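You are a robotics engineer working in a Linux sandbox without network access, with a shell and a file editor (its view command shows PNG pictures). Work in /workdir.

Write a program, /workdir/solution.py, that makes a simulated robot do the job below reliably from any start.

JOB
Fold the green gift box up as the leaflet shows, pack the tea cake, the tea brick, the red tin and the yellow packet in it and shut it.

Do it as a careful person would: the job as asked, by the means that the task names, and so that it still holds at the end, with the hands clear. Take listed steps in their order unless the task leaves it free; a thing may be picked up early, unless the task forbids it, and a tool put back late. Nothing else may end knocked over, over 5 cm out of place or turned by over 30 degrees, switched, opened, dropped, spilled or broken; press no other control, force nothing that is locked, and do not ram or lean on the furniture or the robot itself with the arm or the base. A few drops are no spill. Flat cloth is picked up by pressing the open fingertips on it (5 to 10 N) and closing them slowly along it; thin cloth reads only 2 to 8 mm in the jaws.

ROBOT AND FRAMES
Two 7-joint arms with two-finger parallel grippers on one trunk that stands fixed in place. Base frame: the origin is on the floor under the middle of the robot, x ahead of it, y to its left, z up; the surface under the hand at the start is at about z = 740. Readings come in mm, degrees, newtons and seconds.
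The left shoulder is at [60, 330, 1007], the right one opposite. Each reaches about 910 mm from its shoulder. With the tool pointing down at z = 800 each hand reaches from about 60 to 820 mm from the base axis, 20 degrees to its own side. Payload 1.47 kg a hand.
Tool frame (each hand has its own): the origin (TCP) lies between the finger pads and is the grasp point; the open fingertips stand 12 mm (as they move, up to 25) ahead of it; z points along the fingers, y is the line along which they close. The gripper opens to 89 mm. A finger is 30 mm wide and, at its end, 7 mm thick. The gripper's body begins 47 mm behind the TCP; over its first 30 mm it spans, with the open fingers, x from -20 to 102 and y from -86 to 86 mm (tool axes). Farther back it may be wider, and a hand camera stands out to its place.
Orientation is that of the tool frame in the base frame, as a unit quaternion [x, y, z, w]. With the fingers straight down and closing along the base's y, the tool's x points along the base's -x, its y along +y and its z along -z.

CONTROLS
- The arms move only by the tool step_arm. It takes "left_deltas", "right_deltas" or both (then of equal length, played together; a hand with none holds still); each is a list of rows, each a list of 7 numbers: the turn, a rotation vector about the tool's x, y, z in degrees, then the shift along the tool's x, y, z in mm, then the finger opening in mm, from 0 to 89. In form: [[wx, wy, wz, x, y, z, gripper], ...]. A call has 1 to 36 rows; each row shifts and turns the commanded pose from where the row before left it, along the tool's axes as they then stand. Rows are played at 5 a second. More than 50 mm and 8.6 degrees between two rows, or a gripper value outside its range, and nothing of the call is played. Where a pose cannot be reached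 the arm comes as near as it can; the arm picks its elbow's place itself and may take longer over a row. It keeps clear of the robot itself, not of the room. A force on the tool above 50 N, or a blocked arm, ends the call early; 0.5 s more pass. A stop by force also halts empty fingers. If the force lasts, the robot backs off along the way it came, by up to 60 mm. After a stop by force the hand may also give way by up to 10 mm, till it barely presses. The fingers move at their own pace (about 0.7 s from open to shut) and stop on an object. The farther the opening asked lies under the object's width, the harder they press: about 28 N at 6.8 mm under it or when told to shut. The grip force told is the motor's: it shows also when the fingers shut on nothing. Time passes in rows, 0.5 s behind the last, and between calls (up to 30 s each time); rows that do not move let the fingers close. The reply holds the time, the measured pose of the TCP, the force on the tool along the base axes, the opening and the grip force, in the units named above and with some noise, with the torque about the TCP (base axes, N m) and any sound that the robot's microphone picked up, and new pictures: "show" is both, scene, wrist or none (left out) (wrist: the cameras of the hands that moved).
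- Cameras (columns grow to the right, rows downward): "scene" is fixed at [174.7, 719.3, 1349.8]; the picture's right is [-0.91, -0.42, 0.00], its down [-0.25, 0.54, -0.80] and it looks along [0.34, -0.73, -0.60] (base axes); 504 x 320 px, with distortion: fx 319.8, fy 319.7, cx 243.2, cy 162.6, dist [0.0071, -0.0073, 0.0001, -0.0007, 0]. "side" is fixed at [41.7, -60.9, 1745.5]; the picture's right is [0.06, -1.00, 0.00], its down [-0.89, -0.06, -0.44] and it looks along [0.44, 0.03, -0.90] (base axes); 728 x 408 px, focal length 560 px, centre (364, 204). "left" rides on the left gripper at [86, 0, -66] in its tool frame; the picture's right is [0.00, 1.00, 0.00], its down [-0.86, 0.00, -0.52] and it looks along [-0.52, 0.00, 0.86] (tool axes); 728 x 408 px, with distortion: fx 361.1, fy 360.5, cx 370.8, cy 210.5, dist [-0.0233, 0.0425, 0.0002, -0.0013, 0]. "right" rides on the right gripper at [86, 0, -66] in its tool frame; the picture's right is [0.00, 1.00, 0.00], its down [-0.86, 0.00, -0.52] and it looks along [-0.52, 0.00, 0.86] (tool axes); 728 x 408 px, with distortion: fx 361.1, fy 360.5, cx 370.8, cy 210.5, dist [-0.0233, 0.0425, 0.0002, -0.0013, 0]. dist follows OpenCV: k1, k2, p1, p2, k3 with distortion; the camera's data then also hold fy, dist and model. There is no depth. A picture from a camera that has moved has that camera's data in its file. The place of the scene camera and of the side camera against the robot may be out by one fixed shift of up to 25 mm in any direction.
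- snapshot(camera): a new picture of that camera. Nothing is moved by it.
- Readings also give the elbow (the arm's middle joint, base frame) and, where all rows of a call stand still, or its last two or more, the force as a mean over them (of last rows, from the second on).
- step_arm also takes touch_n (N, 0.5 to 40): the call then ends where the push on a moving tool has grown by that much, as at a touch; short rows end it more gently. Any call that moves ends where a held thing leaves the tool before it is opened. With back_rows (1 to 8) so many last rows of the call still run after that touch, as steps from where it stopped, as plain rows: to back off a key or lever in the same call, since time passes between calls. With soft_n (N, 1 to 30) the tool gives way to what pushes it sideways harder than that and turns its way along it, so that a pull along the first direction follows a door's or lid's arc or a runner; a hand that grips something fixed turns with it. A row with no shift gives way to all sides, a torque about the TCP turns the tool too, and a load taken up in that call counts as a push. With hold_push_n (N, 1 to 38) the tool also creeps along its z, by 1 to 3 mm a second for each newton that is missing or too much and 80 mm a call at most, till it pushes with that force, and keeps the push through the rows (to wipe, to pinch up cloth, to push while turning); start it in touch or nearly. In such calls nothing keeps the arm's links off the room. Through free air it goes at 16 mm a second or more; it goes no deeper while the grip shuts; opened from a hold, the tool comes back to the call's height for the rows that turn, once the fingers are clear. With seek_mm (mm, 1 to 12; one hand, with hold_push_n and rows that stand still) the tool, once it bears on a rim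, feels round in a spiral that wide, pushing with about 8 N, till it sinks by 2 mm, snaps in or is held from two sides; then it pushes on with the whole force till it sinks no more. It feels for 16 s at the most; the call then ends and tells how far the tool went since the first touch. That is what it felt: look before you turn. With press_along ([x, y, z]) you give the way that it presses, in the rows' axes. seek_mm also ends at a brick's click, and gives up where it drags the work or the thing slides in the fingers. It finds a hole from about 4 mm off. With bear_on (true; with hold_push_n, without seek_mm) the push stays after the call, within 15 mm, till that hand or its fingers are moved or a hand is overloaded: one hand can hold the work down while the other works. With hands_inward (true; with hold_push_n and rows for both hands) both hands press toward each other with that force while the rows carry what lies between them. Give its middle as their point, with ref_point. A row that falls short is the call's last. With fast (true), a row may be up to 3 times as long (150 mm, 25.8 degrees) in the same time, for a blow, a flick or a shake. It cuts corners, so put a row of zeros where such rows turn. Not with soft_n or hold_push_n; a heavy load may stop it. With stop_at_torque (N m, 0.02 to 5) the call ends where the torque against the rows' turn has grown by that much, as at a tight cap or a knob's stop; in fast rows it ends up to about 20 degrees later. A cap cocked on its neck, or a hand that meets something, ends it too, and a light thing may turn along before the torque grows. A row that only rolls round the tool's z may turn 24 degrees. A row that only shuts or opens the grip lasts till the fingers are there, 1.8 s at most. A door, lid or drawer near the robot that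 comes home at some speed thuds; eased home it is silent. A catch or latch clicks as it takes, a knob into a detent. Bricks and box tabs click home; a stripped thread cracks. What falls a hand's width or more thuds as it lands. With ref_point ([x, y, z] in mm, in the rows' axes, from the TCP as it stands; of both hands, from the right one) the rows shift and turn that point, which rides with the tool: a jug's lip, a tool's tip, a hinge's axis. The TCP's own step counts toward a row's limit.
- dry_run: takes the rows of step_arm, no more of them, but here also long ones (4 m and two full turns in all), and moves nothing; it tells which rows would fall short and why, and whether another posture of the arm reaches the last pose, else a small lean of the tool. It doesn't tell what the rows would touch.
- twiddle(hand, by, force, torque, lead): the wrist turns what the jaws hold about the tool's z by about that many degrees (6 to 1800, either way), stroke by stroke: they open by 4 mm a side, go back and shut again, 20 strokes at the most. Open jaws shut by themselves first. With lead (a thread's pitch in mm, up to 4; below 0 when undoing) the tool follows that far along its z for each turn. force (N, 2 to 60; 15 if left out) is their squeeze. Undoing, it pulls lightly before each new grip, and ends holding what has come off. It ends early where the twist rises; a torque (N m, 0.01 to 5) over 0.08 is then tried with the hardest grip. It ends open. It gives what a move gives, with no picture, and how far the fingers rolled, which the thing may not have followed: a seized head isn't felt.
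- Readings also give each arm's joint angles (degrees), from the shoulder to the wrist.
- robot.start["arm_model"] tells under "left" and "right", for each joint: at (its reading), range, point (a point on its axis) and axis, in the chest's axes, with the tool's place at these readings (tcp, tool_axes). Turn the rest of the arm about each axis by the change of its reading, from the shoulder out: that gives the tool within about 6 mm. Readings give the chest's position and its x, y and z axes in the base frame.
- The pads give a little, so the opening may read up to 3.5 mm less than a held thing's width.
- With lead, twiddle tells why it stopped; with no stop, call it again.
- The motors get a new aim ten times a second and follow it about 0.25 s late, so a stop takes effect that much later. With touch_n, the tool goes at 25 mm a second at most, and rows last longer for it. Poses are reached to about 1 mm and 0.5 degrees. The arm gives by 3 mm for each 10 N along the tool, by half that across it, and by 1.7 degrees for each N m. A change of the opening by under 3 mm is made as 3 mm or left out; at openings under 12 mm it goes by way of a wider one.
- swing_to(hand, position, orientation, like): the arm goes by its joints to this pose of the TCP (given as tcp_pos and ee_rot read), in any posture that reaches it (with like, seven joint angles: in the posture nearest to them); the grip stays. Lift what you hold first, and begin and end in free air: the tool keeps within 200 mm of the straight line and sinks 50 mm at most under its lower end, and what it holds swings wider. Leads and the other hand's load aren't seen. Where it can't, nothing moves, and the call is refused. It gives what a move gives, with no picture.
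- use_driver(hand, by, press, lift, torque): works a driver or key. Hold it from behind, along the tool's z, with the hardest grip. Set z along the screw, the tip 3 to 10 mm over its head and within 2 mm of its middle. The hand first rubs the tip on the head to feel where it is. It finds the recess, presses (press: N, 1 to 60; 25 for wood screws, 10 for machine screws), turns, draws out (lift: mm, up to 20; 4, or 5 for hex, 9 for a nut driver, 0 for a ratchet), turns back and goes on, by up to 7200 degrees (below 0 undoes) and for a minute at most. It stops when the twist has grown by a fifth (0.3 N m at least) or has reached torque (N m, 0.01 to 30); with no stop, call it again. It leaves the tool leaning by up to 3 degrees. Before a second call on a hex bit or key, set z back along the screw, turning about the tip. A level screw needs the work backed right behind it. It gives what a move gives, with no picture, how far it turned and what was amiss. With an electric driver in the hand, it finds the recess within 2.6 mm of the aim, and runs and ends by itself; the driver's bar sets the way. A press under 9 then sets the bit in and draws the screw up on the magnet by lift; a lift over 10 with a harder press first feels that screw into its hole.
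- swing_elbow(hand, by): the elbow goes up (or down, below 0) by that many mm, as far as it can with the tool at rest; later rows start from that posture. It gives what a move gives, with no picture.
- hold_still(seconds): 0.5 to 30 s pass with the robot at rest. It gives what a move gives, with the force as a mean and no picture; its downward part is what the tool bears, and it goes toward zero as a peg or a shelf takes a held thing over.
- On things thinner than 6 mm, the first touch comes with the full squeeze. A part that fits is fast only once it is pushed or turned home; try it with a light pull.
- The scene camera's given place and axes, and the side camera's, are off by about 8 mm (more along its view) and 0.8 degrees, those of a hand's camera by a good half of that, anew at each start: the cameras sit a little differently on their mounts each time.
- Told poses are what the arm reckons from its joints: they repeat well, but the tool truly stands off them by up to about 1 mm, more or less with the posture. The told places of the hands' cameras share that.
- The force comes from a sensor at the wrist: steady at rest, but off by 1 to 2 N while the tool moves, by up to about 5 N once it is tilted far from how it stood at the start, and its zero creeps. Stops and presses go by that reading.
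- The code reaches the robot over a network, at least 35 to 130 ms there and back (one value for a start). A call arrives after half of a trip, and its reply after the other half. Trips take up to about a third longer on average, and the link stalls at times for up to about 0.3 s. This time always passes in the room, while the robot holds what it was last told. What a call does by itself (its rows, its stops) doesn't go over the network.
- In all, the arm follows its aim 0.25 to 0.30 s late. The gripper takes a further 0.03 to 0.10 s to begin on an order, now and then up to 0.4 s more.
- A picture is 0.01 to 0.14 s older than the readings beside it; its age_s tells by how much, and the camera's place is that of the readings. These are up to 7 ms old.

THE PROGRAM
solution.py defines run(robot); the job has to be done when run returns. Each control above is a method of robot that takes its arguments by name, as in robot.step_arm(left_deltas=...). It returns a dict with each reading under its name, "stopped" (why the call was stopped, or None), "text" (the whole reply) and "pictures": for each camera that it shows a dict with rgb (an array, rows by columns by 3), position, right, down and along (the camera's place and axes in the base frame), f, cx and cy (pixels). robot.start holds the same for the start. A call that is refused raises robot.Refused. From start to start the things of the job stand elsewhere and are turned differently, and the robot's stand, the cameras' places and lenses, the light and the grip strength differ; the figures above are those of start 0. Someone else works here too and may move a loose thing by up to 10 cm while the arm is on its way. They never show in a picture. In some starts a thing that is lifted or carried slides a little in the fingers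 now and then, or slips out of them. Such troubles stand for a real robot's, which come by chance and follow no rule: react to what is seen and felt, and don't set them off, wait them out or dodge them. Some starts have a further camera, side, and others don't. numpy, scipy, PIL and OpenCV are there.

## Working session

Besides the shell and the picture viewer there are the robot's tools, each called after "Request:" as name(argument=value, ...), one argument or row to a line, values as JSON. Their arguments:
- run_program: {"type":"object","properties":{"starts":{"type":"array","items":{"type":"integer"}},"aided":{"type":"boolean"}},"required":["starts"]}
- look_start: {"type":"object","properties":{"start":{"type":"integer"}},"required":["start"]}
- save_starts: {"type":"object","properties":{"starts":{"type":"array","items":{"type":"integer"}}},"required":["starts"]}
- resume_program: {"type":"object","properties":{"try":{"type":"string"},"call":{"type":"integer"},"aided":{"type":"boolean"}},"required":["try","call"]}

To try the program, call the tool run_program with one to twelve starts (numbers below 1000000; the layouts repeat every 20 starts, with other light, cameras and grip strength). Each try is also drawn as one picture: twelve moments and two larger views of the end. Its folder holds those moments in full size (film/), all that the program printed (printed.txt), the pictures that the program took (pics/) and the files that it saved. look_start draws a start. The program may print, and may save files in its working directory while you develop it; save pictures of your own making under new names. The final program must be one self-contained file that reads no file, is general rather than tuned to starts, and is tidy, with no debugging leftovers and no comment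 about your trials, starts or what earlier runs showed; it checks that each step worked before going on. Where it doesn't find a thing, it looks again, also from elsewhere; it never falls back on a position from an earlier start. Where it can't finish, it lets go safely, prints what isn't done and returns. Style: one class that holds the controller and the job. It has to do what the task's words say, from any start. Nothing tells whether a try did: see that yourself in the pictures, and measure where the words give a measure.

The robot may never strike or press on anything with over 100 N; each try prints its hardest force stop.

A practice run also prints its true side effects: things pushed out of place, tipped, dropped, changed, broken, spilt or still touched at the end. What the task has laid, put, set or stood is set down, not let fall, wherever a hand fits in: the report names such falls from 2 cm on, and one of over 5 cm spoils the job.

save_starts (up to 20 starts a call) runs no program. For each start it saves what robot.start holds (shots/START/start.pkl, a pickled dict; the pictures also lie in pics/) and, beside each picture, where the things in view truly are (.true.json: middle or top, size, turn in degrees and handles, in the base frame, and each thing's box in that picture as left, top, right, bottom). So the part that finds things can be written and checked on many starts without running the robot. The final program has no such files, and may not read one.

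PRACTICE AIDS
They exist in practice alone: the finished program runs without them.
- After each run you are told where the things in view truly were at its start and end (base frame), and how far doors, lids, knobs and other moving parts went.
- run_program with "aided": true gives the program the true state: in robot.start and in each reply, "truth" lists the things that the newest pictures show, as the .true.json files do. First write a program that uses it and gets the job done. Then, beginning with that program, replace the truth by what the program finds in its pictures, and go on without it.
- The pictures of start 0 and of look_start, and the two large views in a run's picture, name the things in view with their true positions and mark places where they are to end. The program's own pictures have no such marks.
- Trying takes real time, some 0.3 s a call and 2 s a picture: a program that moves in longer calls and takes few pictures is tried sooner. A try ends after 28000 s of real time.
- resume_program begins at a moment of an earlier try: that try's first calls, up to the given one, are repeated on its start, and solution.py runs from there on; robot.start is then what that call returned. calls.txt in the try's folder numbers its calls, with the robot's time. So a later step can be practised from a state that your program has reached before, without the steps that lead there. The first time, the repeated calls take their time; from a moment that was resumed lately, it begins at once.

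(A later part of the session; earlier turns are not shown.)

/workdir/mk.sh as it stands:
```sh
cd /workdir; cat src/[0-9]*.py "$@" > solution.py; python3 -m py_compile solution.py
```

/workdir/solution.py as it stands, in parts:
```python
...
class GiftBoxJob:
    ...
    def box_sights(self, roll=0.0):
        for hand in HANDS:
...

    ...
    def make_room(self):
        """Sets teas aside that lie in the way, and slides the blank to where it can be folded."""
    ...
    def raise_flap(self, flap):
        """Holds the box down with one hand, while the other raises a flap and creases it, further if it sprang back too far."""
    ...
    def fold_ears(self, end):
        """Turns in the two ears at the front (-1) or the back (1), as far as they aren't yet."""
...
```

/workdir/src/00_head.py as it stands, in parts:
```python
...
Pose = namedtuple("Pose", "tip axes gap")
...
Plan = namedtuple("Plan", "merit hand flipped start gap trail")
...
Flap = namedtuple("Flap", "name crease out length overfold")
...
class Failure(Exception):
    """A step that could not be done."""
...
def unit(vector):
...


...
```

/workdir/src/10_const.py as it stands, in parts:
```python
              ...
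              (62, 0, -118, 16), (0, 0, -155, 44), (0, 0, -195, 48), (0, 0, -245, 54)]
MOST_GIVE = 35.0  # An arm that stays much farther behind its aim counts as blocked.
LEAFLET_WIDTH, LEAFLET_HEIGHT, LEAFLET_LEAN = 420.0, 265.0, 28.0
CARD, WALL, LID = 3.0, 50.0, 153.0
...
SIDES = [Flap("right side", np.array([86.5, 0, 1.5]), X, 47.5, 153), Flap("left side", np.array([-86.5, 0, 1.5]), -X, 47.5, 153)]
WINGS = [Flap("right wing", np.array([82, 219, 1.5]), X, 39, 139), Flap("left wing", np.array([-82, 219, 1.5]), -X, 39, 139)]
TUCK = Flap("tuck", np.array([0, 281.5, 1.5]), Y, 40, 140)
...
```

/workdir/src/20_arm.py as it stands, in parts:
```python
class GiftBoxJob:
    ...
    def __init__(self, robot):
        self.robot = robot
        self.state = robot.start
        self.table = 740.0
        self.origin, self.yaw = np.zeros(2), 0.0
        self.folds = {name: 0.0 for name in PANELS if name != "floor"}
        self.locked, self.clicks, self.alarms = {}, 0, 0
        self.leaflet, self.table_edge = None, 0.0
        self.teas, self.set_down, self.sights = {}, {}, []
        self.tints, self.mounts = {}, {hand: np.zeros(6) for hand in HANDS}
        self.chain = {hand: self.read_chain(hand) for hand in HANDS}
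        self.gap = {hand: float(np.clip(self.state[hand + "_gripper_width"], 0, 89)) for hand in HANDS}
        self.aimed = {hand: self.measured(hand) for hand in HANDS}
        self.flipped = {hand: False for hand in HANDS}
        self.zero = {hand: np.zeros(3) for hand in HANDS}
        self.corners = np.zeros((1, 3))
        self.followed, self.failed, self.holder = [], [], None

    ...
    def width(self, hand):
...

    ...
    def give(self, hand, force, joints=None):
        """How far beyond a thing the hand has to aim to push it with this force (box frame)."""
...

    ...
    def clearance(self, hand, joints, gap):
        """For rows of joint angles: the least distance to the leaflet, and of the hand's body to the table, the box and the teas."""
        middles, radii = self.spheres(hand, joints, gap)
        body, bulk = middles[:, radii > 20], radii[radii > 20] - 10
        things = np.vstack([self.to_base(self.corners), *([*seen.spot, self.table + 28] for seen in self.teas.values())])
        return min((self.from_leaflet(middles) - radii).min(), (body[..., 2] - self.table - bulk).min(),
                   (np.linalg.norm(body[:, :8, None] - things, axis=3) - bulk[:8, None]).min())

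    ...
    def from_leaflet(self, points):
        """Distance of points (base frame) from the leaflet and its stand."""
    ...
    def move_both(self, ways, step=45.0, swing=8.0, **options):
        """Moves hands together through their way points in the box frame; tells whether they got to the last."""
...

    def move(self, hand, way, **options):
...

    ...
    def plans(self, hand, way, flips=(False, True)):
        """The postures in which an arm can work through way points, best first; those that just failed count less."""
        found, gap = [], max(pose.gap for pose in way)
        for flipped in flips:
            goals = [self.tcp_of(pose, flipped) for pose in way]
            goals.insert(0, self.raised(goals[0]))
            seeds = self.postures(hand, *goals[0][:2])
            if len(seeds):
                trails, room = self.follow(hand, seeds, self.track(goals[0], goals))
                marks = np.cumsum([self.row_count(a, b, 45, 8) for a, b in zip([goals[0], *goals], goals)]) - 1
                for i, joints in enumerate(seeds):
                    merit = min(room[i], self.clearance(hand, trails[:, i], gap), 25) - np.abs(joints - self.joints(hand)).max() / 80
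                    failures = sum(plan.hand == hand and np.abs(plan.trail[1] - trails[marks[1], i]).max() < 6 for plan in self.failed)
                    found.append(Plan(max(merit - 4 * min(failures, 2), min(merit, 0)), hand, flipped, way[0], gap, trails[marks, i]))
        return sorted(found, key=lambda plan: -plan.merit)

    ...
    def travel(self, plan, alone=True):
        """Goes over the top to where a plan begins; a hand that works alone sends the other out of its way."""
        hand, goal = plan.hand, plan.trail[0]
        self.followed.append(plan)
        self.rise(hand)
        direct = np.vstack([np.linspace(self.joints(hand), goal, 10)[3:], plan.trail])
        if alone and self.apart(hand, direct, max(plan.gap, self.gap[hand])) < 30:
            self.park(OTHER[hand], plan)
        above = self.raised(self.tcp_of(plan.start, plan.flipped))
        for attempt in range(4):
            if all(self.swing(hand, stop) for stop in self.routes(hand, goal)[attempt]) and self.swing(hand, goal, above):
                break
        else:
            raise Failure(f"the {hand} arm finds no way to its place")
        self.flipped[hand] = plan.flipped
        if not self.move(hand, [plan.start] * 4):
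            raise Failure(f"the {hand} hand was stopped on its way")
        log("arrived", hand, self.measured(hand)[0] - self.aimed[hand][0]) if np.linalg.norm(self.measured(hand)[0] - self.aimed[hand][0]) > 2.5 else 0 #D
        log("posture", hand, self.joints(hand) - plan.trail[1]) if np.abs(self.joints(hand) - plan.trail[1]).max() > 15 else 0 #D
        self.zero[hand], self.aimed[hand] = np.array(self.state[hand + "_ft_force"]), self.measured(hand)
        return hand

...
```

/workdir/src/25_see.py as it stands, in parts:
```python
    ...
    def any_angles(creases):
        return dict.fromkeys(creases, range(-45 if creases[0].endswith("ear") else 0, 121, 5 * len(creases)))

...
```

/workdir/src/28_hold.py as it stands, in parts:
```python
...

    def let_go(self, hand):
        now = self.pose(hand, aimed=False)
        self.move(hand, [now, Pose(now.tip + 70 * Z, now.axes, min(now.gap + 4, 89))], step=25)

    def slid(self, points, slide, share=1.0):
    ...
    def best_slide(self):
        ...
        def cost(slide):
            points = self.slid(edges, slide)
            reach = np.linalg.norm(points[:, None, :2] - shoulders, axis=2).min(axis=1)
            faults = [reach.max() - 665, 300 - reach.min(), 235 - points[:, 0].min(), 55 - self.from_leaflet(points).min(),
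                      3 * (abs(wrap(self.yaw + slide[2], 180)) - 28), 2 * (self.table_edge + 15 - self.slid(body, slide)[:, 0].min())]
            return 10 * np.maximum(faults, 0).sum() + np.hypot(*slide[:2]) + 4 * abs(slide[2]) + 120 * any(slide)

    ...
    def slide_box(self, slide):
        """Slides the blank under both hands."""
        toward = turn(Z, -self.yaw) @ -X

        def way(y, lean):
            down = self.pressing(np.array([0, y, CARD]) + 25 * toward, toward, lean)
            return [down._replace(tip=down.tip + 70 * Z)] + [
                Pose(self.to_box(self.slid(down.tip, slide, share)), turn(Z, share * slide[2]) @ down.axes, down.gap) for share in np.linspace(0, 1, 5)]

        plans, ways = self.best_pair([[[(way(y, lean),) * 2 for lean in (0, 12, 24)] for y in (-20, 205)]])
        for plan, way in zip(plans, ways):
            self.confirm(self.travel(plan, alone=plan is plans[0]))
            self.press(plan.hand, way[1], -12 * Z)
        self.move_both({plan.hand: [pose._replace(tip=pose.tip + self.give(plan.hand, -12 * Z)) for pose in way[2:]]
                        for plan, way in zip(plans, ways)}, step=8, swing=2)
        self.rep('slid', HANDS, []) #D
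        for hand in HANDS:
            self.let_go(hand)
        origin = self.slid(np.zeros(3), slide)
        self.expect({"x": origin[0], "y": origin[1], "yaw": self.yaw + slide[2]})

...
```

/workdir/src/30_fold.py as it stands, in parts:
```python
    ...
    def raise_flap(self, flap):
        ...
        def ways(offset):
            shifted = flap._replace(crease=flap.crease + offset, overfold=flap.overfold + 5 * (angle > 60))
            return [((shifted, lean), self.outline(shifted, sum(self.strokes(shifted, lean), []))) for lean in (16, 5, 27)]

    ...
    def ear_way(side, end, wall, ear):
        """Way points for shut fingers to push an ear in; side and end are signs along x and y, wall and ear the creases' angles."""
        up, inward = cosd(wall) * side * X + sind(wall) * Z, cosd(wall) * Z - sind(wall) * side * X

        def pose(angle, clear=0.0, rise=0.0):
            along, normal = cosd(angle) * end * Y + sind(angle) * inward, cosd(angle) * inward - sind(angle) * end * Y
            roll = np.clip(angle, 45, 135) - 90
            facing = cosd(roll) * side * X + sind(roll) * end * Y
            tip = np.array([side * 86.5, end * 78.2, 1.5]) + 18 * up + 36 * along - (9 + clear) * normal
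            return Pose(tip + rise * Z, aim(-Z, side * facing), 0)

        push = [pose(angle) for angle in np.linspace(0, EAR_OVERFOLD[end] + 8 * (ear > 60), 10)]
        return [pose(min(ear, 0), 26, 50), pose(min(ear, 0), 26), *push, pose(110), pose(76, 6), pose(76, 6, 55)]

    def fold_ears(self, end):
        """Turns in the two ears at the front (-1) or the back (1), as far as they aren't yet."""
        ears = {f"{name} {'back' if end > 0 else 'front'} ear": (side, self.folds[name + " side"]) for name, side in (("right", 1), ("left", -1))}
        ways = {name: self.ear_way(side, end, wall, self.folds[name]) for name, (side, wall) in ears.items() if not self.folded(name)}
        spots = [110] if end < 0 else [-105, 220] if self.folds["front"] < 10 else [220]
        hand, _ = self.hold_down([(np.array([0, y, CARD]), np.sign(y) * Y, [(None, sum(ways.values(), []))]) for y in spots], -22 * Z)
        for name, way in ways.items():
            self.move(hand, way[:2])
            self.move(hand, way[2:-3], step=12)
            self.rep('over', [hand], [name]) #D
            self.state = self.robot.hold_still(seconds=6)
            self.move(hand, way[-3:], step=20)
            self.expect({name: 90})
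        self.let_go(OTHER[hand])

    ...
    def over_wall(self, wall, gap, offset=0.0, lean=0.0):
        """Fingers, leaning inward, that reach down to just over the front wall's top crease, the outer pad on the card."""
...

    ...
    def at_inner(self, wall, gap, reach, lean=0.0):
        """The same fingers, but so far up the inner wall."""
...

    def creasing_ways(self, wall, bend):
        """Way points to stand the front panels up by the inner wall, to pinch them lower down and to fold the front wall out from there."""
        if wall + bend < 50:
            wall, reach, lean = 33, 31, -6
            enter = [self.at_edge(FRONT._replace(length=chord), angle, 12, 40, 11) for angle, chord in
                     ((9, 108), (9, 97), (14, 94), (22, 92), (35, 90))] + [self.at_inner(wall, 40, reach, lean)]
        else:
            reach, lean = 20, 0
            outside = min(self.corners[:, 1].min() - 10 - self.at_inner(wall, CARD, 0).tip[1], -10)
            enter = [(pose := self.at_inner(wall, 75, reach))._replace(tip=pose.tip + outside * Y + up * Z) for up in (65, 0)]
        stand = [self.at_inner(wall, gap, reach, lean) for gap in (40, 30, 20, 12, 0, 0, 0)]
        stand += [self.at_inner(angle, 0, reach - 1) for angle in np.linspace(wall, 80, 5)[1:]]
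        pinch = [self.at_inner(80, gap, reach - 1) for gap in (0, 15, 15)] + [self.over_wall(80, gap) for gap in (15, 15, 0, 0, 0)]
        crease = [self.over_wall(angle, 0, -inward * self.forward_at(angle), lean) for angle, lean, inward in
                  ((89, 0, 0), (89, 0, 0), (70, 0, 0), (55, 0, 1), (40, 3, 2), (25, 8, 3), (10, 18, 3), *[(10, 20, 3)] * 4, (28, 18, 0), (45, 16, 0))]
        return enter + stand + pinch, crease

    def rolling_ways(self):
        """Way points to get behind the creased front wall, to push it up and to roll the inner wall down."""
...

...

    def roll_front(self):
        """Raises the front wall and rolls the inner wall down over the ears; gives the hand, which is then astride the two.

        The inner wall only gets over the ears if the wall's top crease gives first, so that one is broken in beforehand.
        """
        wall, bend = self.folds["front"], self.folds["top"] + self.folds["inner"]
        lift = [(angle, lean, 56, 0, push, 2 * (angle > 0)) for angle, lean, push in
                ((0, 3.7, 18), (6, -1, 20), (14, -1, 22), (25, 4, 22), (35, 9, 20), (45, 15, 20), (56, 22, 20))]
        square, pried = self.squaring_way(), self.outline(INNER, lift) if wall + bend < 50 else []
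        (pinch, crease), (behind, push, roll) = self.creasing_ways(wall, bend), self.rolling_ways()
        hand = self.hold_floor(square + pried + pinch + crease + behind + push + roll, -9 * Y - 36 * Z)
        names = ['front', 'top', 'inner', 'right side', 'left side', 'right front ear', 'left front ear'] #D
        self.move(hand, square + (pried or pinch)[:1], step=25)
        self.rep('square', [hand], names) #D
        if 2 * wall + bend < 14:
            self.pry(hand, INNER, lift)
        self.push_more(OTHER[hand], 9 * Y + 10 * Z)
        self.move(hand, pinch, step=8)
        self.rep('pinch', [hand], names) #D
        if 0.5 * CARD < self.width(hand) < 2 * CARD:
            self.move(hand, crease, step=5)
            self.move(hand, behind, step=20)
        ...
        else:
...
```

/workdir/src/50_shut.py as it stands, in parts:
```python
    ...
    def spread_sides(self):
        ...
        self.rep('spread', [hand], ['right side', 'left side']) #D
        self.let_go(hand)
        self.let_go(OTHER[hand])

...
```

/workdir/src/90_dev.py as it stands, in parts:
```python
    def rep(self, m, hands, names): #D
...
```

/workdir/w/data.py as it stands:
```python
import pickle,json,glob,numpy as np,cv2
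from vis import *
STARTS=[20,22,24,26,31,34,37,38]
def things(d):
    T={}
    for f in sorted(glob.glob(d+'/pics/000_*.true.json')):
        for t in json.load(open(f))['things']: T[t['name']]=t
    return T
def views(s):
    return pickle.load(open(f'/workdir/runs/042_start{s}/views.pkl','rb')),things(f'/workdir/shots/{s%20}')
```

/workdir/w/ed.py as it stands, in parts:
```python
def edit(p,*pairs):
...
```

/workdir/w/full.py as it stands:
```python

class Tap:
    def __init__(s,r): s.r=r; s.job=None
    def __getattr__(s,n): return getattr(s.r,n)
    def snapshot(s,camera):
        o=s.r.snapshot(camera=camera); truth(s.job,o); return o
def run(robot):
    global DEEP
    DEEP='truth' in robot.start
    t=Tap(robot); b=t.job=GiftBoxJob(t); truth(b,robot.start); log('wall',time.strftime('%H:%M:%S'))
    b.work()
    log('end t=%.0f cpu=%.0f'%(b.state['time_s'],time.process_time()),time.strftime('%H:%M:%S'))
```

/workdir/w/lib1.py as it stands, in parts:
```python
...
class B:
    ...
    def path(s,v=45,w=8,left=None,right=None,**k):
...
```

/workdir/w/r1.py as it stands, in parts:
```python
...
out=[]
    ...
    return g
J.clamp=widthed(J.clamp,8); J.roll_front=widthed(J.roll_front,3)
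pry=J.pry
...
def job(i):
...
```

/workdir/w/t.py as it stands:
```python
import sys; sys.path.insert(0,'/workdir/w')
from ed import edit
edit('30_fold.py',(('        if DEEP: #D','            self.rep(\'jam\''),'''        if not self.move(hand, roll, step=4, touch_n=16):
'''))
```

```bash
cd /workdir; cat > /tmp/e.py <<'E'
import sys; sys.path.insert(0,'/workdir/w'); from ed import edit
edit('10_const.py',('X, 39, 139), Flap("left wing", np.array([-82, 219, 1.5]), -X, 39, 139)]','X, 39, 142), Flap("left wing", np.array([-82, 219, 1.5]), -X, 39, 142)]'),
 ('MOST_GIVE = 35.0','TRUNK_RADIUS = 100.0\nMOST_GIVE = 35.0'))
edit('30_fold.py',
 ('flap.overfold + 5 * (angle > 60)','flap.overfold + 4 * (angle > 60)'),
 ('[pose(min(ear, 0), 26, 50), pose(min(ear, 0), 26), *push,','[pose(min(ear, -25), 22, 50), pose(min(ear, -25), 22), *push,'),
 ('''            self.move(hand, way[:2])
''','''            self.move(hand, way[:1] * 2)
            if not self.move(hand, way[1:2], step=5, touch_n=8):
                raise Failure(f"the fingers come down on the {name}")
'''),
 ('''        pinch = [self.at_inner(80, gap, reach - 1) for gap in (0, 15, 15)] + [self.over_wall(80, gap) for gap in (15, 15, 0, 0, 0)]
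''','''        stand += [self.at_inner(80, gap, reach - 1) for gap in (0, 16, 16)] + [self.at_inner(76, 16, reach - 1, 12)]
        # The lean keeps the fingertip out of the groove of the inner crease on its way down.
        pinch = [self.over_wall(76, 16, 0, 12)] * 2 + [self.over_wall(80, gap) for gap in (16, 16, 0, 0, 0)]
'''),
 ('return enter + stand + pinch, crease','return enter + stand, pinch, crease'),
 ('(pinch, crease), (behind, push, roll) = self.creasing_ways(wall, bend), self.rolling_ways()','(stand, pinch, crease), (behind, push, roll) = self.creasing_ways(wall, bend), self.rolling_ways()'),
 ('square + pried + pinch + crease','square + pried + stand + pinch + crease'),
 ('square + (pried or pinch)[:1]','square + (pried or stand)[:1]'),
 ('''        self.move(hand, pinch, step=8)
        self.rep('pinch', [hand], names) #D
        if 0.5 * CARD < self.width(hand) < 2 * CARD:
''','''        self.move(hand, stand, step=8)
        self.pinch_top(hand, pinch)
        self.rep('pinch', [hand], names) #D
        if 0.5 * CARD < self.width(hand) < 2 * CARD:
'''),
 ('''    def roll_front(self):''','''    def pinch_top(self, hand, way):
        """Pinches the front panels down to the wall's top crease; a fingertip that stays higher would bend the wrong one."""
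        for outward in (0, 5, 10):
            self.move(hand, [pose._replace(tip=pose.tip - outward * Y * (pose is way[0])) for pose in way], step=8)
            if self.width(hand) > 2 * CARD or self.pose(hand, aimed=False).tip[2] < way[-1].tip[2] + 4:
                return
            self.rep('high', [hand], ['front', 'top', 'inner']) #D
            self.move(hand, [self.over_wall(80, 16, 10 * Z)] * 3)
        raise Failure("a fingertip catches on the inner crease")

    def roll_front(self):'''))
edit('25_see.py',('''        return dict.fromkeys(creases, range(-45 if creases[0].endswith("ear") else 0, 121, 5 * len(creases)))''',
'''        """The angles that creases may have; an ear that isn't turned in is flat or bent a little the other way."""
        return dict.fromkeys(creases, np.r_[-45:1:5, 40:121:5] if creases[0].endswith("ear") else range(0, 121, 5 * len(creases)))'''))
edit('20_arm.py',
 ('''the least distance to the leaflet, and of the hand's body''','''the least distance to the leaflet and the trunk, and of the hand's body'''),
 ('''        return min((self.from_leaflet(middles) - radii).min(), (body[..., 2] - self.table - bulk).min(),
''','''        return min((self.from_leaflet(middles) - radii).min(), (np.linalg.norm(middles[..., :2], axis=2) - radii).min() - TRUNK_RADIUS,
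                   (body[..., 2] - self.table - bulk).min(),
'''),
 ('self.followed, self.failed, self.holder = [], [], None','self.followed, self.failed, self.barred, self.holder = [], [], [], None'),
 ('''                    failures = sum(plan.hand == hand and np.abs(plan.trail[1] - trails[marks[1], i]).max() < 6 for plan in self.failed)
                    found.append(Plan(max(merit - 4 * min(failures, 2), min(merit, 0)), hand, flipped, way[0], gap, trails[marks, i]))
''','''                    failures, bars = (sum(plan.hand == hand and np.abs(plan.trail[1, :6] - trails[marks[1], i, :6]).max() < 6 for plan in plans)
                                      for plans in (self.failed, self.barred))
                    merit = max(merit - 4 * min(failures, 2) - 25 * bars, min(merit, 0))
                    found.append(Plan(merit, hand, flipped, way[0], gap, trails[marks, i]))
'''),
 ('''            raise Failure(f"the {hand} arm finds no way to its place")''','''            self.barred.append(plan)
            raise Failure(f"the {hand} arm finds no way to its place")'''))
edit('28_hold.py',
 ('+ 4 * abs(slide[2]) + 120 * any(slide)','+ 4 * abs(slide[2]) + (240 if max(self.folds.values()) > 60 else 120) * any(slide)'),
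 ('''        self.move_both({plan.hand: [pose._replace(tip=pose.tip + self.give(plan.hand, -12 * Z)) for pose in way[2:]]
                        for plan, way in zip(plans, ways)}, step=8, swing=2)
''','''        self.move_both({plan.hand: [pose._replace(tip=pose.tip + self.give(plan.hand, 5 * unit(way[-1].tip - way[1].tip + 1e-3 * Z) - 12 * Z))
                                    for pose in way[2:]] for plan, way in zip(plans, ways)}, step=8, swing=2)
'''),
 ('''    def let_go(self, hand):
        now = self.pose(hand, aimed=False)
        self.move(hand, [now, Pose(now.tip + 70 * Z, now.axes, min(now.gap + 4, 89))], step=25)
''','''    def let_go(self, hand, wider=4):
        now = self.pose(hand, aimed=False)
        now = now._replace(gap=min(max(now.gap, self.width(hand)) + wider, 89))
        self.move(hand, [now] * (1 + wider // 4) + [now._replace(tip=now.tip + 70 * Z)], step=25)
'''))
edit('60_job.py',('                    self.let_go(hand)\n','                    self.let_go(hand, 4 if hand == self.holder else 16)\n'))
E
python3 /tmp/e.py; grep -n "let_go" src/*.py | cut -c1-140; cat src/50_shut.py
```

```text
src/25_see.py:68:        self.let_go(hand)
src/28_hold.py:46:    def let_go(self, hand, wider=4):
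src/28_hold.py:89:            self.let_go(hand)
src/30_fold.py:110:        self.let_go(OTHER[hand])
src/30_fold.py:143:        self.let_go(OTHER[hand])
src/30_fold.py:290:        self.let_go(OTHER[hand])
src/50_shut.py:49:        self.let_go(OTHER[hand])
src/50_shut.py:58:        self.let_go(hand)
src/50_shut.py:59:        self.let_go(OTHER[hand])
src/60_job.py:57:                    self.let_go(hand, 4 if hand == self.holder else 16)

    # ---- shutting

    @staticmethod
    def on_lid(back, lid, along, off=0.0):
        """A point so far along the lid and so far off its inner side, with the back wall and the lid at these angles from the table."""
        return (np.array([0, 81.6, 1.5]) + 47 * np.array([0, cosd(back), sind(back)])
                + along * np.array([0, cosd(lid), sind(lid)]) + off * np.array([0, -sind(lid), cosd(lid)]))

    @staticmethod
    def shoehorn(lean, x=0.0, offset=0.0):
        """Fingertips on the front wall's top, leaning outward, with their narrow sides just inside the wall."""
        axes = aim(sind(lean) * Y - cosd(lean) * Z, -Y)
        return Pose(np.array([x, -82.5, WALL]) + 3 * axes[:, 0] + offset, axes, 36)

    def behind_lid(self, back, lid, radius, lean=30, clear=0.0):
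        """Fingers, leaning back, whose narrow sides or tips touch the lid's outer face so far from its hinge."""
        axes, outward = aim(-sind(lean) * Y - cosd(lean) * Z, Y), sind(lid) * Y - cosd(lid) * Z
        if lid + lean < 90:
            return Pose(self.on_lid(back, lid, LID + 1.5, -1.5) + (LID - radius) * axes[:, 2] + (15 + clear) * axes[:, 0], axes, 36)
        return Pose(self.on_lid(back, lid, radius, -1.5) + (15 * abs(outward @ axes[:, 0]) + clear) * outward, axes, 36)

    def wing_way(self, side):
        """Way points to take a wing by its faces and raise the lid and the back wall by it."""
        def pinch(angle, gap=0, out=0):
            along = sind(angle - 32) * Y - cosd(angle - 32) * Z
            return Pose(self.on_lid(angle, angle, 85, 18) + side * 83 * X - out * along, aim(along, -Y), gap)

        return [pinch(0, 30, 55), pinch(0, 30), *(pinch(angle) for angle in (0, 12, 24, 36, 48, 60, 45, 30)), pinch(30, 30), pinch(30, 30, 55)]

    def hold_front(self, ways):
        """One hand presses on the front wall's top while the other goes to one of some ways; gives that hand and its way."""
        (holder, worker), (_, way) = self.best_pair([([(None, [self.shoehorn(22, 0, 70 * Z), self.shoehorn(22)])], [(way, way) for way in ways])])
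        return self.take_places(holder, worker, self.shoehorn(22), -20 * Z), way

    def lid_slope(self):
        return self.folds["back"] + self.folds["lid"]

    def lift_lid(self):
        """Bends the back wall up so far that the lid stays off the table."""
        names = ['back', 'lid', 'tuck'] #D
        hand, way = self.hold_front([self.wing_way(side) for side in (1, -1)])
        self.move(hand, [way[1]] * 2 + [way[2]] * 4, step=25)
        self.rep('pinch', [hand, OTHER[hand]], names) #D
        self.move(hand, way[3:8], step=20, carrying=True)
        self.rep('lift', [hand, OTHER[hand]], names) #D
        self.state = self.robot.hold_still(seconds=4)
        self.move(hand, way[8:], step=25)
        self.let_go(OTHER[hand])
        self.expect({"back": 20})

    def spread_sides(self):
        """Pushes both sides out as far as they go, so that the lid's wings will pass between them."""
        hand, way = self.hold_front([[Pose(np.array([side * x, y, z]), aim(-Z, -X), 0) for side in (1, -1)
                                      for x, z in ((58, 95), (58, 36), (68, 36), (74, 36), (74, 36), (74, 36), (58, 36))] for y in (35, 15, 55)])
        self.move(hand, way[:7] + way[8:], step=12)
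        self.rep('spread', [hand], ['right side', 'left side']) #D
        self.let_go(hand)
        self.let_go(OTHER[hand])

    def swinging_way(self):
        """Way points to get behind the lid and to swing it over till the tuck flap is near the front wall.

        The back wall has to stand before the wings come down. A lid that was bent before is therefore pushed next to its hinge.
        """
        back, slope = self.folds["back"], self.lid_slope()
        if slope < 85:
            radius = np.interp(slope, [25, 59, 100], [125, 130, 105])
            steps = [(38, 42, 130), (50, 59, 130), (65, 80, 120), (80, 100, 108), (90, 115, 100), (90, 130, 100), (90, 143, 101)]
            steps = [step for step in steps if step[1] > slope + 5]
        else:
            radius, bend = 15, min(self.folds["lid"], 55)
            steps = [(max(back, 75), max(back, 75) + bend, 15), (92, 92 + bend, 15), (91, 151, 30)]
        outside = self.behind_lid(back, slope, radius, clear=24)
        return [outside._replace(tip=outside.tip + 70 * Z + 30 * Y), outside,
                *(self.behind_lid(*step) for step in [(back, slope, radius), *steps, (90, 155, 102)])]

    def shut(self):
        """Swings the lid over; the other hand holds the box by its front wall and guides the tuck flap in behind it."""
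        names = ['back', 'lid', 'tuck'] #D
        if self.lid_slope() < 75:
            self.spread_sides()
            self.look(["back", "lid"])
        hand, way = self.hold_front([self.swinging_way()])
        other, press = OTHER[hand], self.pose(OTHER[hand]).tip - self.shoehorn(22).tip
        self.move(hand, way[1:2], step=30)
        self.move(hand, way[2:-3], step=15)
        if not self.move(hand, way[-3:], step=5, touch_n=12):
            self.rep('caught', [hand], names + ['right wing', 'left wing', 'right side', 'left side']) #D
            raise Failure("the lid's wings catch on the sides")
        self.rep('push', [hand], names) #D
        tucking = ((157, 12), (160, 4), (164, 0), (168, 0), (172, 0))
        self.move_both({hand: [self.behind_lid(90, lid, 103) for lid, _ in tucking],
                        other: [self.shoehorn(lean, 0, press) for _, lean in tucking]}, step=2, swing=2)
        self.rep('tuck', [hand, other], names) #D
        self.move(other, [self.shoehorn(12, 0, press), self.shoehorn(15, 0, 3 * Z), self.shoehorn(22, 0, 20 * Z - 20 * Y)._replace(gap=40)], step=10)
        self.move(hand, [self.behind_lid(90, lid, 103) for lid in (176, 180, 185)], step=3)
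        self.rep('press', [hand], names) #D
        self.state = self.robot.hold_still(seconds=10)
        self.shift(hand, 40 * Z, step=5)
        self.rep('free', [hand], names + ['right wing', 'left wing', 'right side', 'left side']) #D
        self.expect({"back": 90, "lid": 90, "tuck": 88, "right wing": 88, "left wing": 88})
```

```bash
cd /workdir; sh mk.sh w/full.py; cd w; sed -i 's/^J.clamp=widthed(J.clamp,8); J.roll_front=widthed(J.roll_front,3)/J.clamp=widthed(J.clamp,8); J.roll_front=widthed(J.roll_front,3)/' r1.py; export OMP_NUM_THREADS=1; (python3 r1.py 0 1 2 3 4 5 6 7 8 9 > o1.txt 2>&1 &); python3 r1.py 10 11 12 13 14 15 16 17 18 19 > o2.txt 2>&1; sleep 20; cat o1.txt o2.txt | cut -c1-220
```

```text
0 room (-15,0,-15) 39s/751
1 room (-15,30,0) 41s/750
2 room (0,0,0) 41s/726
3 room (0,0,0) 34s/717
4 room (-120,0,0) cket>110 | wings 12(22,22,31;100) 29s/785
5 room (-60,0,0) 21s/753
6 room (75,-60,-5) | pack p6 p10 30s/749
7 room (0,0,0) | sides 14(22,22,46;210) 37s/717
8 room (-60,0,0) cket>71 | be !1 | wings 11(22,22,47;110) 39s/771
9 room (0,0,0) | sides 14(12,23,27;010) 37s/726
10 room (0,0,0) 43s/720
11 room (-120,0,0) | wings 13(22,22,47;110) 42s/763
12 room (-45,0,0) cket>50 | wings 12(22,22,31;100) 42s/772
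13 room (0,0,0) | wings 12(23,9,40;010) | pack p7 41s/724
14 room (15,0,20) rick>50 18s/768
15 room (-45,0,0) | wings 14(22,22,47;110) | pack p5 22s/761
16 room (-60,-30,0) rick>50 | wings 11(22,22,31;100) 33s/782
17 room (30,0,0) rick>45 | sides 10(16,23,13;010) | pack p11 p2 46s/761
18 room (0,0,0) cket>90 40s/750
19 room (-15,0,5) | wings 9(24,19,15;110) 39s/755
```

```bash
cd /workdir/w; cat > p3.py <<'E'
import r1
from r1 import *
r,b=job(8); b.box_sights(); b.make_room()
for f in S.SIDES: b.box_sights(); b.raise_flap(f)
b.box_sights(); r.issues.clear(); out.clear(); b.fold_ears(1); print(out,r.issues)
E
OMP_NUM_THREADS=1 python3 p3.py; grep -c . ../solution.py; grep -c INJECT ../solution.py
```

```text
['27(22,23,65;010)'] []
1420
0
```

Request:
run_program(
  starts=[80,81,82,83,87,88,94,97,90,92,93,98],
  aided=true,
)

```text
start 80: the program ran to its end; ended at 1191 s after 521 calls; force stops 0; side effects: none; picture: runs/073_start80/film.png
truly, at the start (base frame, mm): green gift box middle [443.0, 84.0, 741.0], turned -177.0 degrees; tea cake middle [552.0, 333.0, 750.0], turned -88.0 degrees; green gift box inside top [444.0, 83.0, 743.0], turned -177.0 degrees; tea brick middle [517.0, -395.0, 749.0], turned 95.0 degrees; red tin middle [378.0, 382.0, 750.0], turned 154.0 degrees; yellow packet middle [354.0, -461.0, 750.0], turned 141.0 degrees; green gift box front wall middle [438.0, 189.0, 741.0], turned to -0.0 degrees (shut 90.0, open 0.0); green gift box lid flap middle [458.0, -216.0, 741.0], turned to 0.0 degrees (shut 90.0, open 0.0); green gift box wall top middle [437.0, 216.0, 741.0], turned to -0.0 degrees (shut 90.0, open 0.0); green gift box inner wall middle [436.0, 243.0, 741.0], turned to 0.0 degrees (shut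 90.0, open 0.0); green gift box lid middle [453.0, -121.0, 741.0], turned to 0.0 degrees (shut 90.0, open 0.0); green gift box right lid wing middle [354.0, -129.0, 741.0], turned to 0.0 degrees (shut 90.0, open 0.0); green gift box right front ear middle [328.0, 186.0, 741.0], turned to -0.0 degrees (shut 90.0, open 0.0); green gift box left front ear middle [548.0, 197.0, 741.0], turned to -0.0 degrees (shut 90.0, open 0.0); green gift box right side middle [333.0, 79.0, 741.0], turned to 0.0 degrees (shut 90.0, open 0.0); green gift box left side middle [554.0, 90.0, 741.0], turned to 0.0 degrees (shut 90.0, open 0.0)
truly, at the end (base frame, mm): green gift box inside top [451.0, 85.0, 743.0], turned 177.0 degrees; green gift box wall top middle [455.0, 166.0, 789.0], turned to 90.0 degrees (shut 90.0, open 0.0); green gift box front wall middle [455.0, 169.0, 765.0], turned to 89.4 degrees (shut 90.0, open 0.0); green gift box inner wall middle [455.0, 162.0, 765.0], turned to 89.2 degrees (shut 90.0, open 0.0); green gift box lid flap middle [455.0, 158.0, 763.0], turned to 88.3 degrees (shut 90.0, open 0.0); green gift box lid middle [451.0, 83.0, 785.0], turned to 92.0 degrees (shut 90.0, open 0.0); green gift box right side middle [365.0, 91.0, 765.0], turned to 89.6 degrees (shut 90.0, open 0.0); green gift box right lid wing middle [369.0, 89.0, 767.0], turned to 87.7 degrees (shut 90.0, open 0.0); green gift box left side middle [538.0, 83.0, 765.0], turned to 89.4 degrees (shut 90.0, open 0.0)
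truly, parts that move: green gift box front wall turns from 90 (shut) to 0 (open) degrees: -0 at the start, -0.1 to 90.6 on the way, 89.4 at the end; green gift box lid flap turns from 90 (shut) to 0 (open) degrees: 0 at the start, 0 to 141.6 on the way, 88.3 at the end; green gift box wall top turns from 90 (shut) to 0 (open) degrees: -0 at the start, -0 to 98 on the way, 90 at the end; green gift box inner wall turns from 90 (shut) to 0 (open) degrees: 0 at the start, 0 to 106.8 on the way, 89.2 at the end; green gift box lid turns from 90 (shut) to 0 (open) degrees: 0 at the start, -0.7 to 92 on the way, 92 at the end; green gift box right lid wing turns from 90 (shut) to 0 (open) degrees: 0 at the start, 0 to 142.6 on the way, 87.7 at the end; green gift box right front ear turns from 90 (shut) to 0 (open) degrees: -0 at the start, -58.5 to 155.9 on the way, 89.6 at the end; green gift box left front ear turns from 90 (shut) to 0 (open) degrees: -0 at the start, -46.6 to 151.3 on the way, 89.6 at the end
49.6 box 448 87 741 176 0
  down r [35.7 38.2  3.3] F[ 0.2 -0.4  0.2] g49.6 box 448 87 741 176 0
  look mis 0.005 vs truth -0.4 1.6 0.3 vs last 0.0 0.0 0.0 front=90/89 top=87/90 inner=93/90 tuck=80/84 rs=90/91 ls=90/90 rfe=90/90 lfe=90/90 rbe=95/94 lbe=90/90 rw=84/84 lw=86/85
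== lift the lid t=1000 cpu=163
pair 27 ('left', 22, 22, 107, 0, 0, 1)
  hover mis 0.001 vs truth -0.4 -0.8 0.3 vs last -0.1 -2.5 0.0
  press l [  3.4 -85.7  46.5] F[ 2.2 -1.6 17.8] g37.2 box 448 87 741 176 0
  hover mis 0.005 vs truth -2.9 -0.3 0.2 vs last -1.5 -2.0 -0.0
  pinch r [-82.8 214.8  19.9] F[0.7 0.  0.5] g2.8 l [  2.9 -85.6  46.1] F[ 1.9 -1.1 17.7] g37.2 lid=0 tuck=84 box 449 87 741 176 0
  lift r [-84.3 135.2 124.2] F[-0.9  4.   0.2] g2.8 l [  2.7 -86.   45.7] F[ 1.3 -0.8 16.7] g37.2 lid=4 tuck=84 box 449 87 742 177 0
  look mis 0.004 vs truth -0.4 0.2 -0.1 vs last 1.9 -1.5 0.6 front=90/89 top=87/90 inner=93/89 back=18/-0 lid=4/-1 tuck=81/84 rs=90/91 ls=90/90 rfe=90/90 lfe=90/90 rbe=97/94 lbe=91/90 rw=84/84 lw=85/85
== shut the lid t=1055 cpu=172
pair 28 ('left', 22, 24, 63, 0, 0, 0)
  hover mis 0.001 vs truth -0.8 -1.5 -0.3 vs last -0.4 -1.6 -0.3
  press l [  1.9 -85.8  47.7] F[ 1.7  0.8 19.5] g36.8 box 450 87 741 177 0
  hover mis 0.007 vs truth -0.1 0.2 -0.3 vs last 0.3 0.0 -0.2
  spread r [-59.   34.6  36. ] F[ 0.1 -0.3 -0.3] g0.0 rs=89 ls=89 box 451 87 741 177 0
  look mis 0.005 vs truth -0.4 0.4 0.5 vs last 1.1 0.2 0.6 front=90/89 top=87/90 inner=93/89 back=18/22 lid=3/-1 tuck=81/84 rs=90/89 ls=90/89 rfe=90/90 lfe=90/90 rbe=96/94 lbe=90/90 rw=84/84 lw=85/85
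pair 28 ('left', 22, 22, 68, 0, 0, 0)
  hover mis 0.002 vs truth -0.6 -1.2 0.3 vs last -0.2 -1.6 -0.2
  press l [  1.1 -85.   47.8] F[ 0.4  1.  19.4] g36.8 box 451 87 741 177 0
  hover mis 0.018 vs truth 0.8 4.1 0.3 vs last 1.2 3.8 -0.2
  push r [-1.1 -9.4 95.4] F[0.2 0.7 0.5] g36.0 back=91 lid=64 tuck=84 box 451 87 741 177 0
  tuck r [ -1.1 -19.2  72.4] F[-0.5  0.6  2.1] g36.0 l [  0.9 -85.5  49.9] F[ 1.1 -2.7 21.6] g37.2 lid=80 tuck=99 box 451 87 741 177 0
  press r [ -1.6 -21.9  53.3] F[1.3 2.2 5. ] g36.0 lid=92 tuck=88 box 451 87 741 177 0
  free r [ -0.7 -22.9  91. ] F[ 0.  -0.7 -0.2] g35.6 lid=92 tuck=88 rw=88 lw=88 ls=89 box 451 87 741 177 0
  look mis 0.007 vs truth -0.4 -0.6 0.2 vs last -0.0 -1.0 -0.3 front=90/89 top=87/90 inner=93/89 back=91/90 lid=100/92 tuck=88/88 rs=90/89 ls=90/89 rfe=90/90 lfe=90/90 rbe=89/94 lbe=92/90 rw=89/88 lw=88/88
The box is folded, packed and shut.
end t=1191 cpu=189 14:31:30

start 81: the program ran to its end; ended at 1283 s after 552 calls; force stops 1, the hardest at 50 N; side effects: none; picture: runs/073_start81/film.png
truly, at the start (base frame, mm): green gift box middle [548.0, 58.0, 741.0], turned 164.0 degrees; tea cake middle [720.0, 302.0, 750.0], turned 33.0 degrees; green gift box inside top [548.0, 57.0, 743.0], turned 164.0 degrees; tea brick middle [694.0, -191.0, 749.0], turned 78.0 degrees; red tin middle [496.0, 517.0, 750.0], turned 180.0 degrees; yellow packet middle [651.0, -279.0, 750.0], turned 97.0 degrees; green gift box right lid wing middle [396.0, -116.0, 741.0], turned to 0.0 degrees (shut 90.0, open 0.0); green gift box lid middle [493.0, -139.0, 741.0], turned to 0.0 degrees (shut 90.0, open 0.0); green gift box lid flap middle [468.0, -231.0, 741.0], turned to 0.0 degrees (shut 90.0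, open 0.0); green gift box back wall middle [520.0, -43.0, 741.0], turned to -0.0 degrees (shut 90.0, open 0.0); green gift box right back ear middle [414.0, -13.0, 741.0], turned to 0.0 degrees (shut 90.0, open 0.0); green gift box right front ear middle [471.0, 191.0, 741.0], turned to -0.0 degrees (shut 90.0, open 0.0); green gift box left lid wing middle [589.0, -169.0, 741.0], turned to 0.0 degrees (shut 90.0, open 0.0); green gift box right side middle [442.0, 88.0, 741.0], turned to 0.0 degrees (shut 90.0, open 0.0); green gift box left back ear middle [626.0, -72.0, 741.0], turned to 0.0 degrees (shut 90.0, open 0.0); green gift box front wall middle [576.0, 160.0, 741.0], turned to -0.0 degrees (shut 90.0, open 0.0)
truly, at the end (base frame, mm): green gift box inside top [528.0, 56.0, 743.0], turned 165.0 degrees; green gift box wall top middle [548.0, 134.0, 789.0], turned to 88.1 degrees (shut 90.0, open 0.0); green gift box front wall middle [549.0, 137.0, 765.0], turned to 89.4 degrees (shut 90.0, open 0.0); green gift box inner wall middle [547.0, 130.0, 766.0], turned to 91.0 degrees (shut 90.0, open 0.0); green gift box lid flap middle [546.0, 127.0, 763.0], turned to 88.3 degrees (shut 90.0, open 0.0); green gift box right side middle [445.0, 80.0, 765.0], turned to 89.5 degrees (shut 90.0, open 0.0); green gift box right lid wing middle [448.0, 77.0, 767.0], turned to 87.7 degrees (shut 90.0, open 0.0); green gift box lid middle [527.0, 53.0, 785.0], turned to 92.0 degrees (shut 90.0, open 0.0)
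truly, parts that move: green gift box right lid wing turns from 90 (shut) to 0 (open) degrees: 0 at the start, 0 to 142.3 on the way, 87.7 at the end; green gift box lid turns from 90 (shut) to 0 (open) degrees: 0 at the start, -0.8 to 92 on the way, 92 at the end; green gift box lid flap turns from 90 (shut) to 0 (open) degrees: 0 at the start, 0 to 141.3 on the way, 88.3 at the end; green gift box back wall turns from 90 (shut) to 0 (open) degrees: -0 at the start, -0.8 to 90.6 on the way, 90.5 at the end; green gift box right back ear turns from 90 (shut) to 0 (open) degrees: 0 at the start, -43 to 156.8 on the way, 91 at the end; green gift box right front ear turns from 90 (shut) to 0 (open) degrees: -0 at the start, -43 to 150.9 on the way, 89.6 at the end; green gift box left lid wing turns from 90 (shut) to 0 (open) degrees: 0 at the start, 0 to 142.4 on the way, 87.7 at the end; green gift box right side turns from 90 (shut) to 0 (open) degrees: 0 at the start, 0 to 150.3 on the way, 89.5 at the end
1] g51.7 box 526 58 741 165 0
  down r [36.  37.7  3.5] F[0.4 0.6 2.5] g51.7 box 526 58 741 165 0
  look mis 0.003 vs truth 0.9 1.3 -0.4 vs last -0.1 0.2 0.1 front=90/89 top=87/88 inner=93/91 tuck=85/84 rs=90/90 ls=90/90 rfe=90/90 lfe=90/90 rbe=91/91 lbe=91/90 rw=83/84 lw=85/84
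== lift the lid t=1091 cpu=176
pair 28 ('left', 22, 22, 107, 0, 0, 1)
  hover mis 0.002 vs truth 0.5 0.4 -0.5 vs last -0.5 -0.9 -0.1
  press l [  2.2 -85.2  46.6] F[ 1.5  0.8 20.3] g37.6 box 526 58 741 165 0
  hover mis 0.013 vs truth -0.8 -0.3 -0.8 vs last -1.7 -1.6 -0.4
  pinch r [-83.1 213.5  19.9] F[ 0.  -1.2  2.5] g2.7 l [  1.9 -85.3  46.4] F[ 0.7  0.5 19.7] g37.6 lid=0 tuck=84 box 526 58 741 165 0
  lift r [-83.8 134.6 124.7] F[-1.5  5.8  2.3] g2.7 l [  1.7 -87.2  46. ] F[ 0.3 -1.2 18.4] g37.2 lid=7 tuck=84 box 527 58 743 165 1
  look mis 0.004 vs truth 0.9 0.9 -0.1 vs last 1.0 -0.4 0.3 front=90/89 top=87/88 inner=93/91 back=24/0 lid=-6/-1 tuck=83/84 rs=90/90 ls=90/90 rfe=90/90 lfe=90/90 rbe=90/91 lbe=91/90 rw=83/84 lw=86/84
== shut the lid t=1146 cpu=184
pair 28 ('left', 22, 24, 63, 0, 0, 0)
  hover mis 0.002 vs truth 0.5 0.0 -0.0 vs last -0.4 -0.9 0.0
  press l [  1.9 -85.2  46.6] F[ 1.8 -0.1 20.8] g36.9 box 527 58 741 165 0
  hover mis 0.010 vs truth 2.3 2.9 -0.8 vs last 1.3 2.0 -0.7
  spread r [-58.7  35.4  36. ] F[ 0.2 -0.  -0.1] g0.0 rs=89 ls=89 box 528 58 741 165 0
  look mis 0.004 vs truth 0.7 0.7 0.4 vs last 0.7 -0.2 0.5 front=90/89 top=87/88 inner=93/91 back=22/20 lid=-3/-1 tuck=82/84 rs=90/89 ls=90/89 rfe=90/90 lfe=90/90 rbe=90/91 lbe=91/90 rw=84/84 lw=85/84
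pair 28 ('left', 22, 22, 68, 0, 0, 0)
  hover mis 0.003 vs truth 0.5 -0.2 0.2 vs last -0.2 -0.9 -0.2
  press l [  1.4 -85.2  46.7] F[ 1.7 -0.5 17.3] g36.9 box 528 58 741 165 0
  hover mis 0.015 vs truth 0.3 3.4 0.5 vs last -0.4 2.7 0.2
  push r [ 0.8 -9.5 96. ] F[-0.3  1.6  0.8] g36.1 back=91 lid=63 tuck=84 box 528 58 741 165 0
  tuck r [  0.5 -18.8  73. ] F[-0.1  1.5  1.7] g36.1 l [  0.4 -85.7  49.1] F[ 2.3 -1.3 18.7] g37.2 lid=79 tuck=99 box 528 58 741 165 0
  press r [  0.4 -21.2  53.3] F[0.5 1.5 3.8] g35.7 lid=92 tuck=88 box 528 58 741 165 0
  free r [  0.3 -21.9  91.2] F[-0.2  0.  -0.2] g35.7 lid=92 tuck=88 rw=88 lw=88 rs=90 box 528 58 741 165 0
  look mis 0.009 vs truth 1.2 0.1 0.3 vs last 0.5 -0.5 -0.1 front=90/89 top=87/88 inner=93/91 back=90/90 lid=88/92 tuck=86/88 rs=90/90 ls=90/89 rfe=90/90 lfe=90/90 rbe=87/91 lbe=92/90 rw=97/88 lw=88/88
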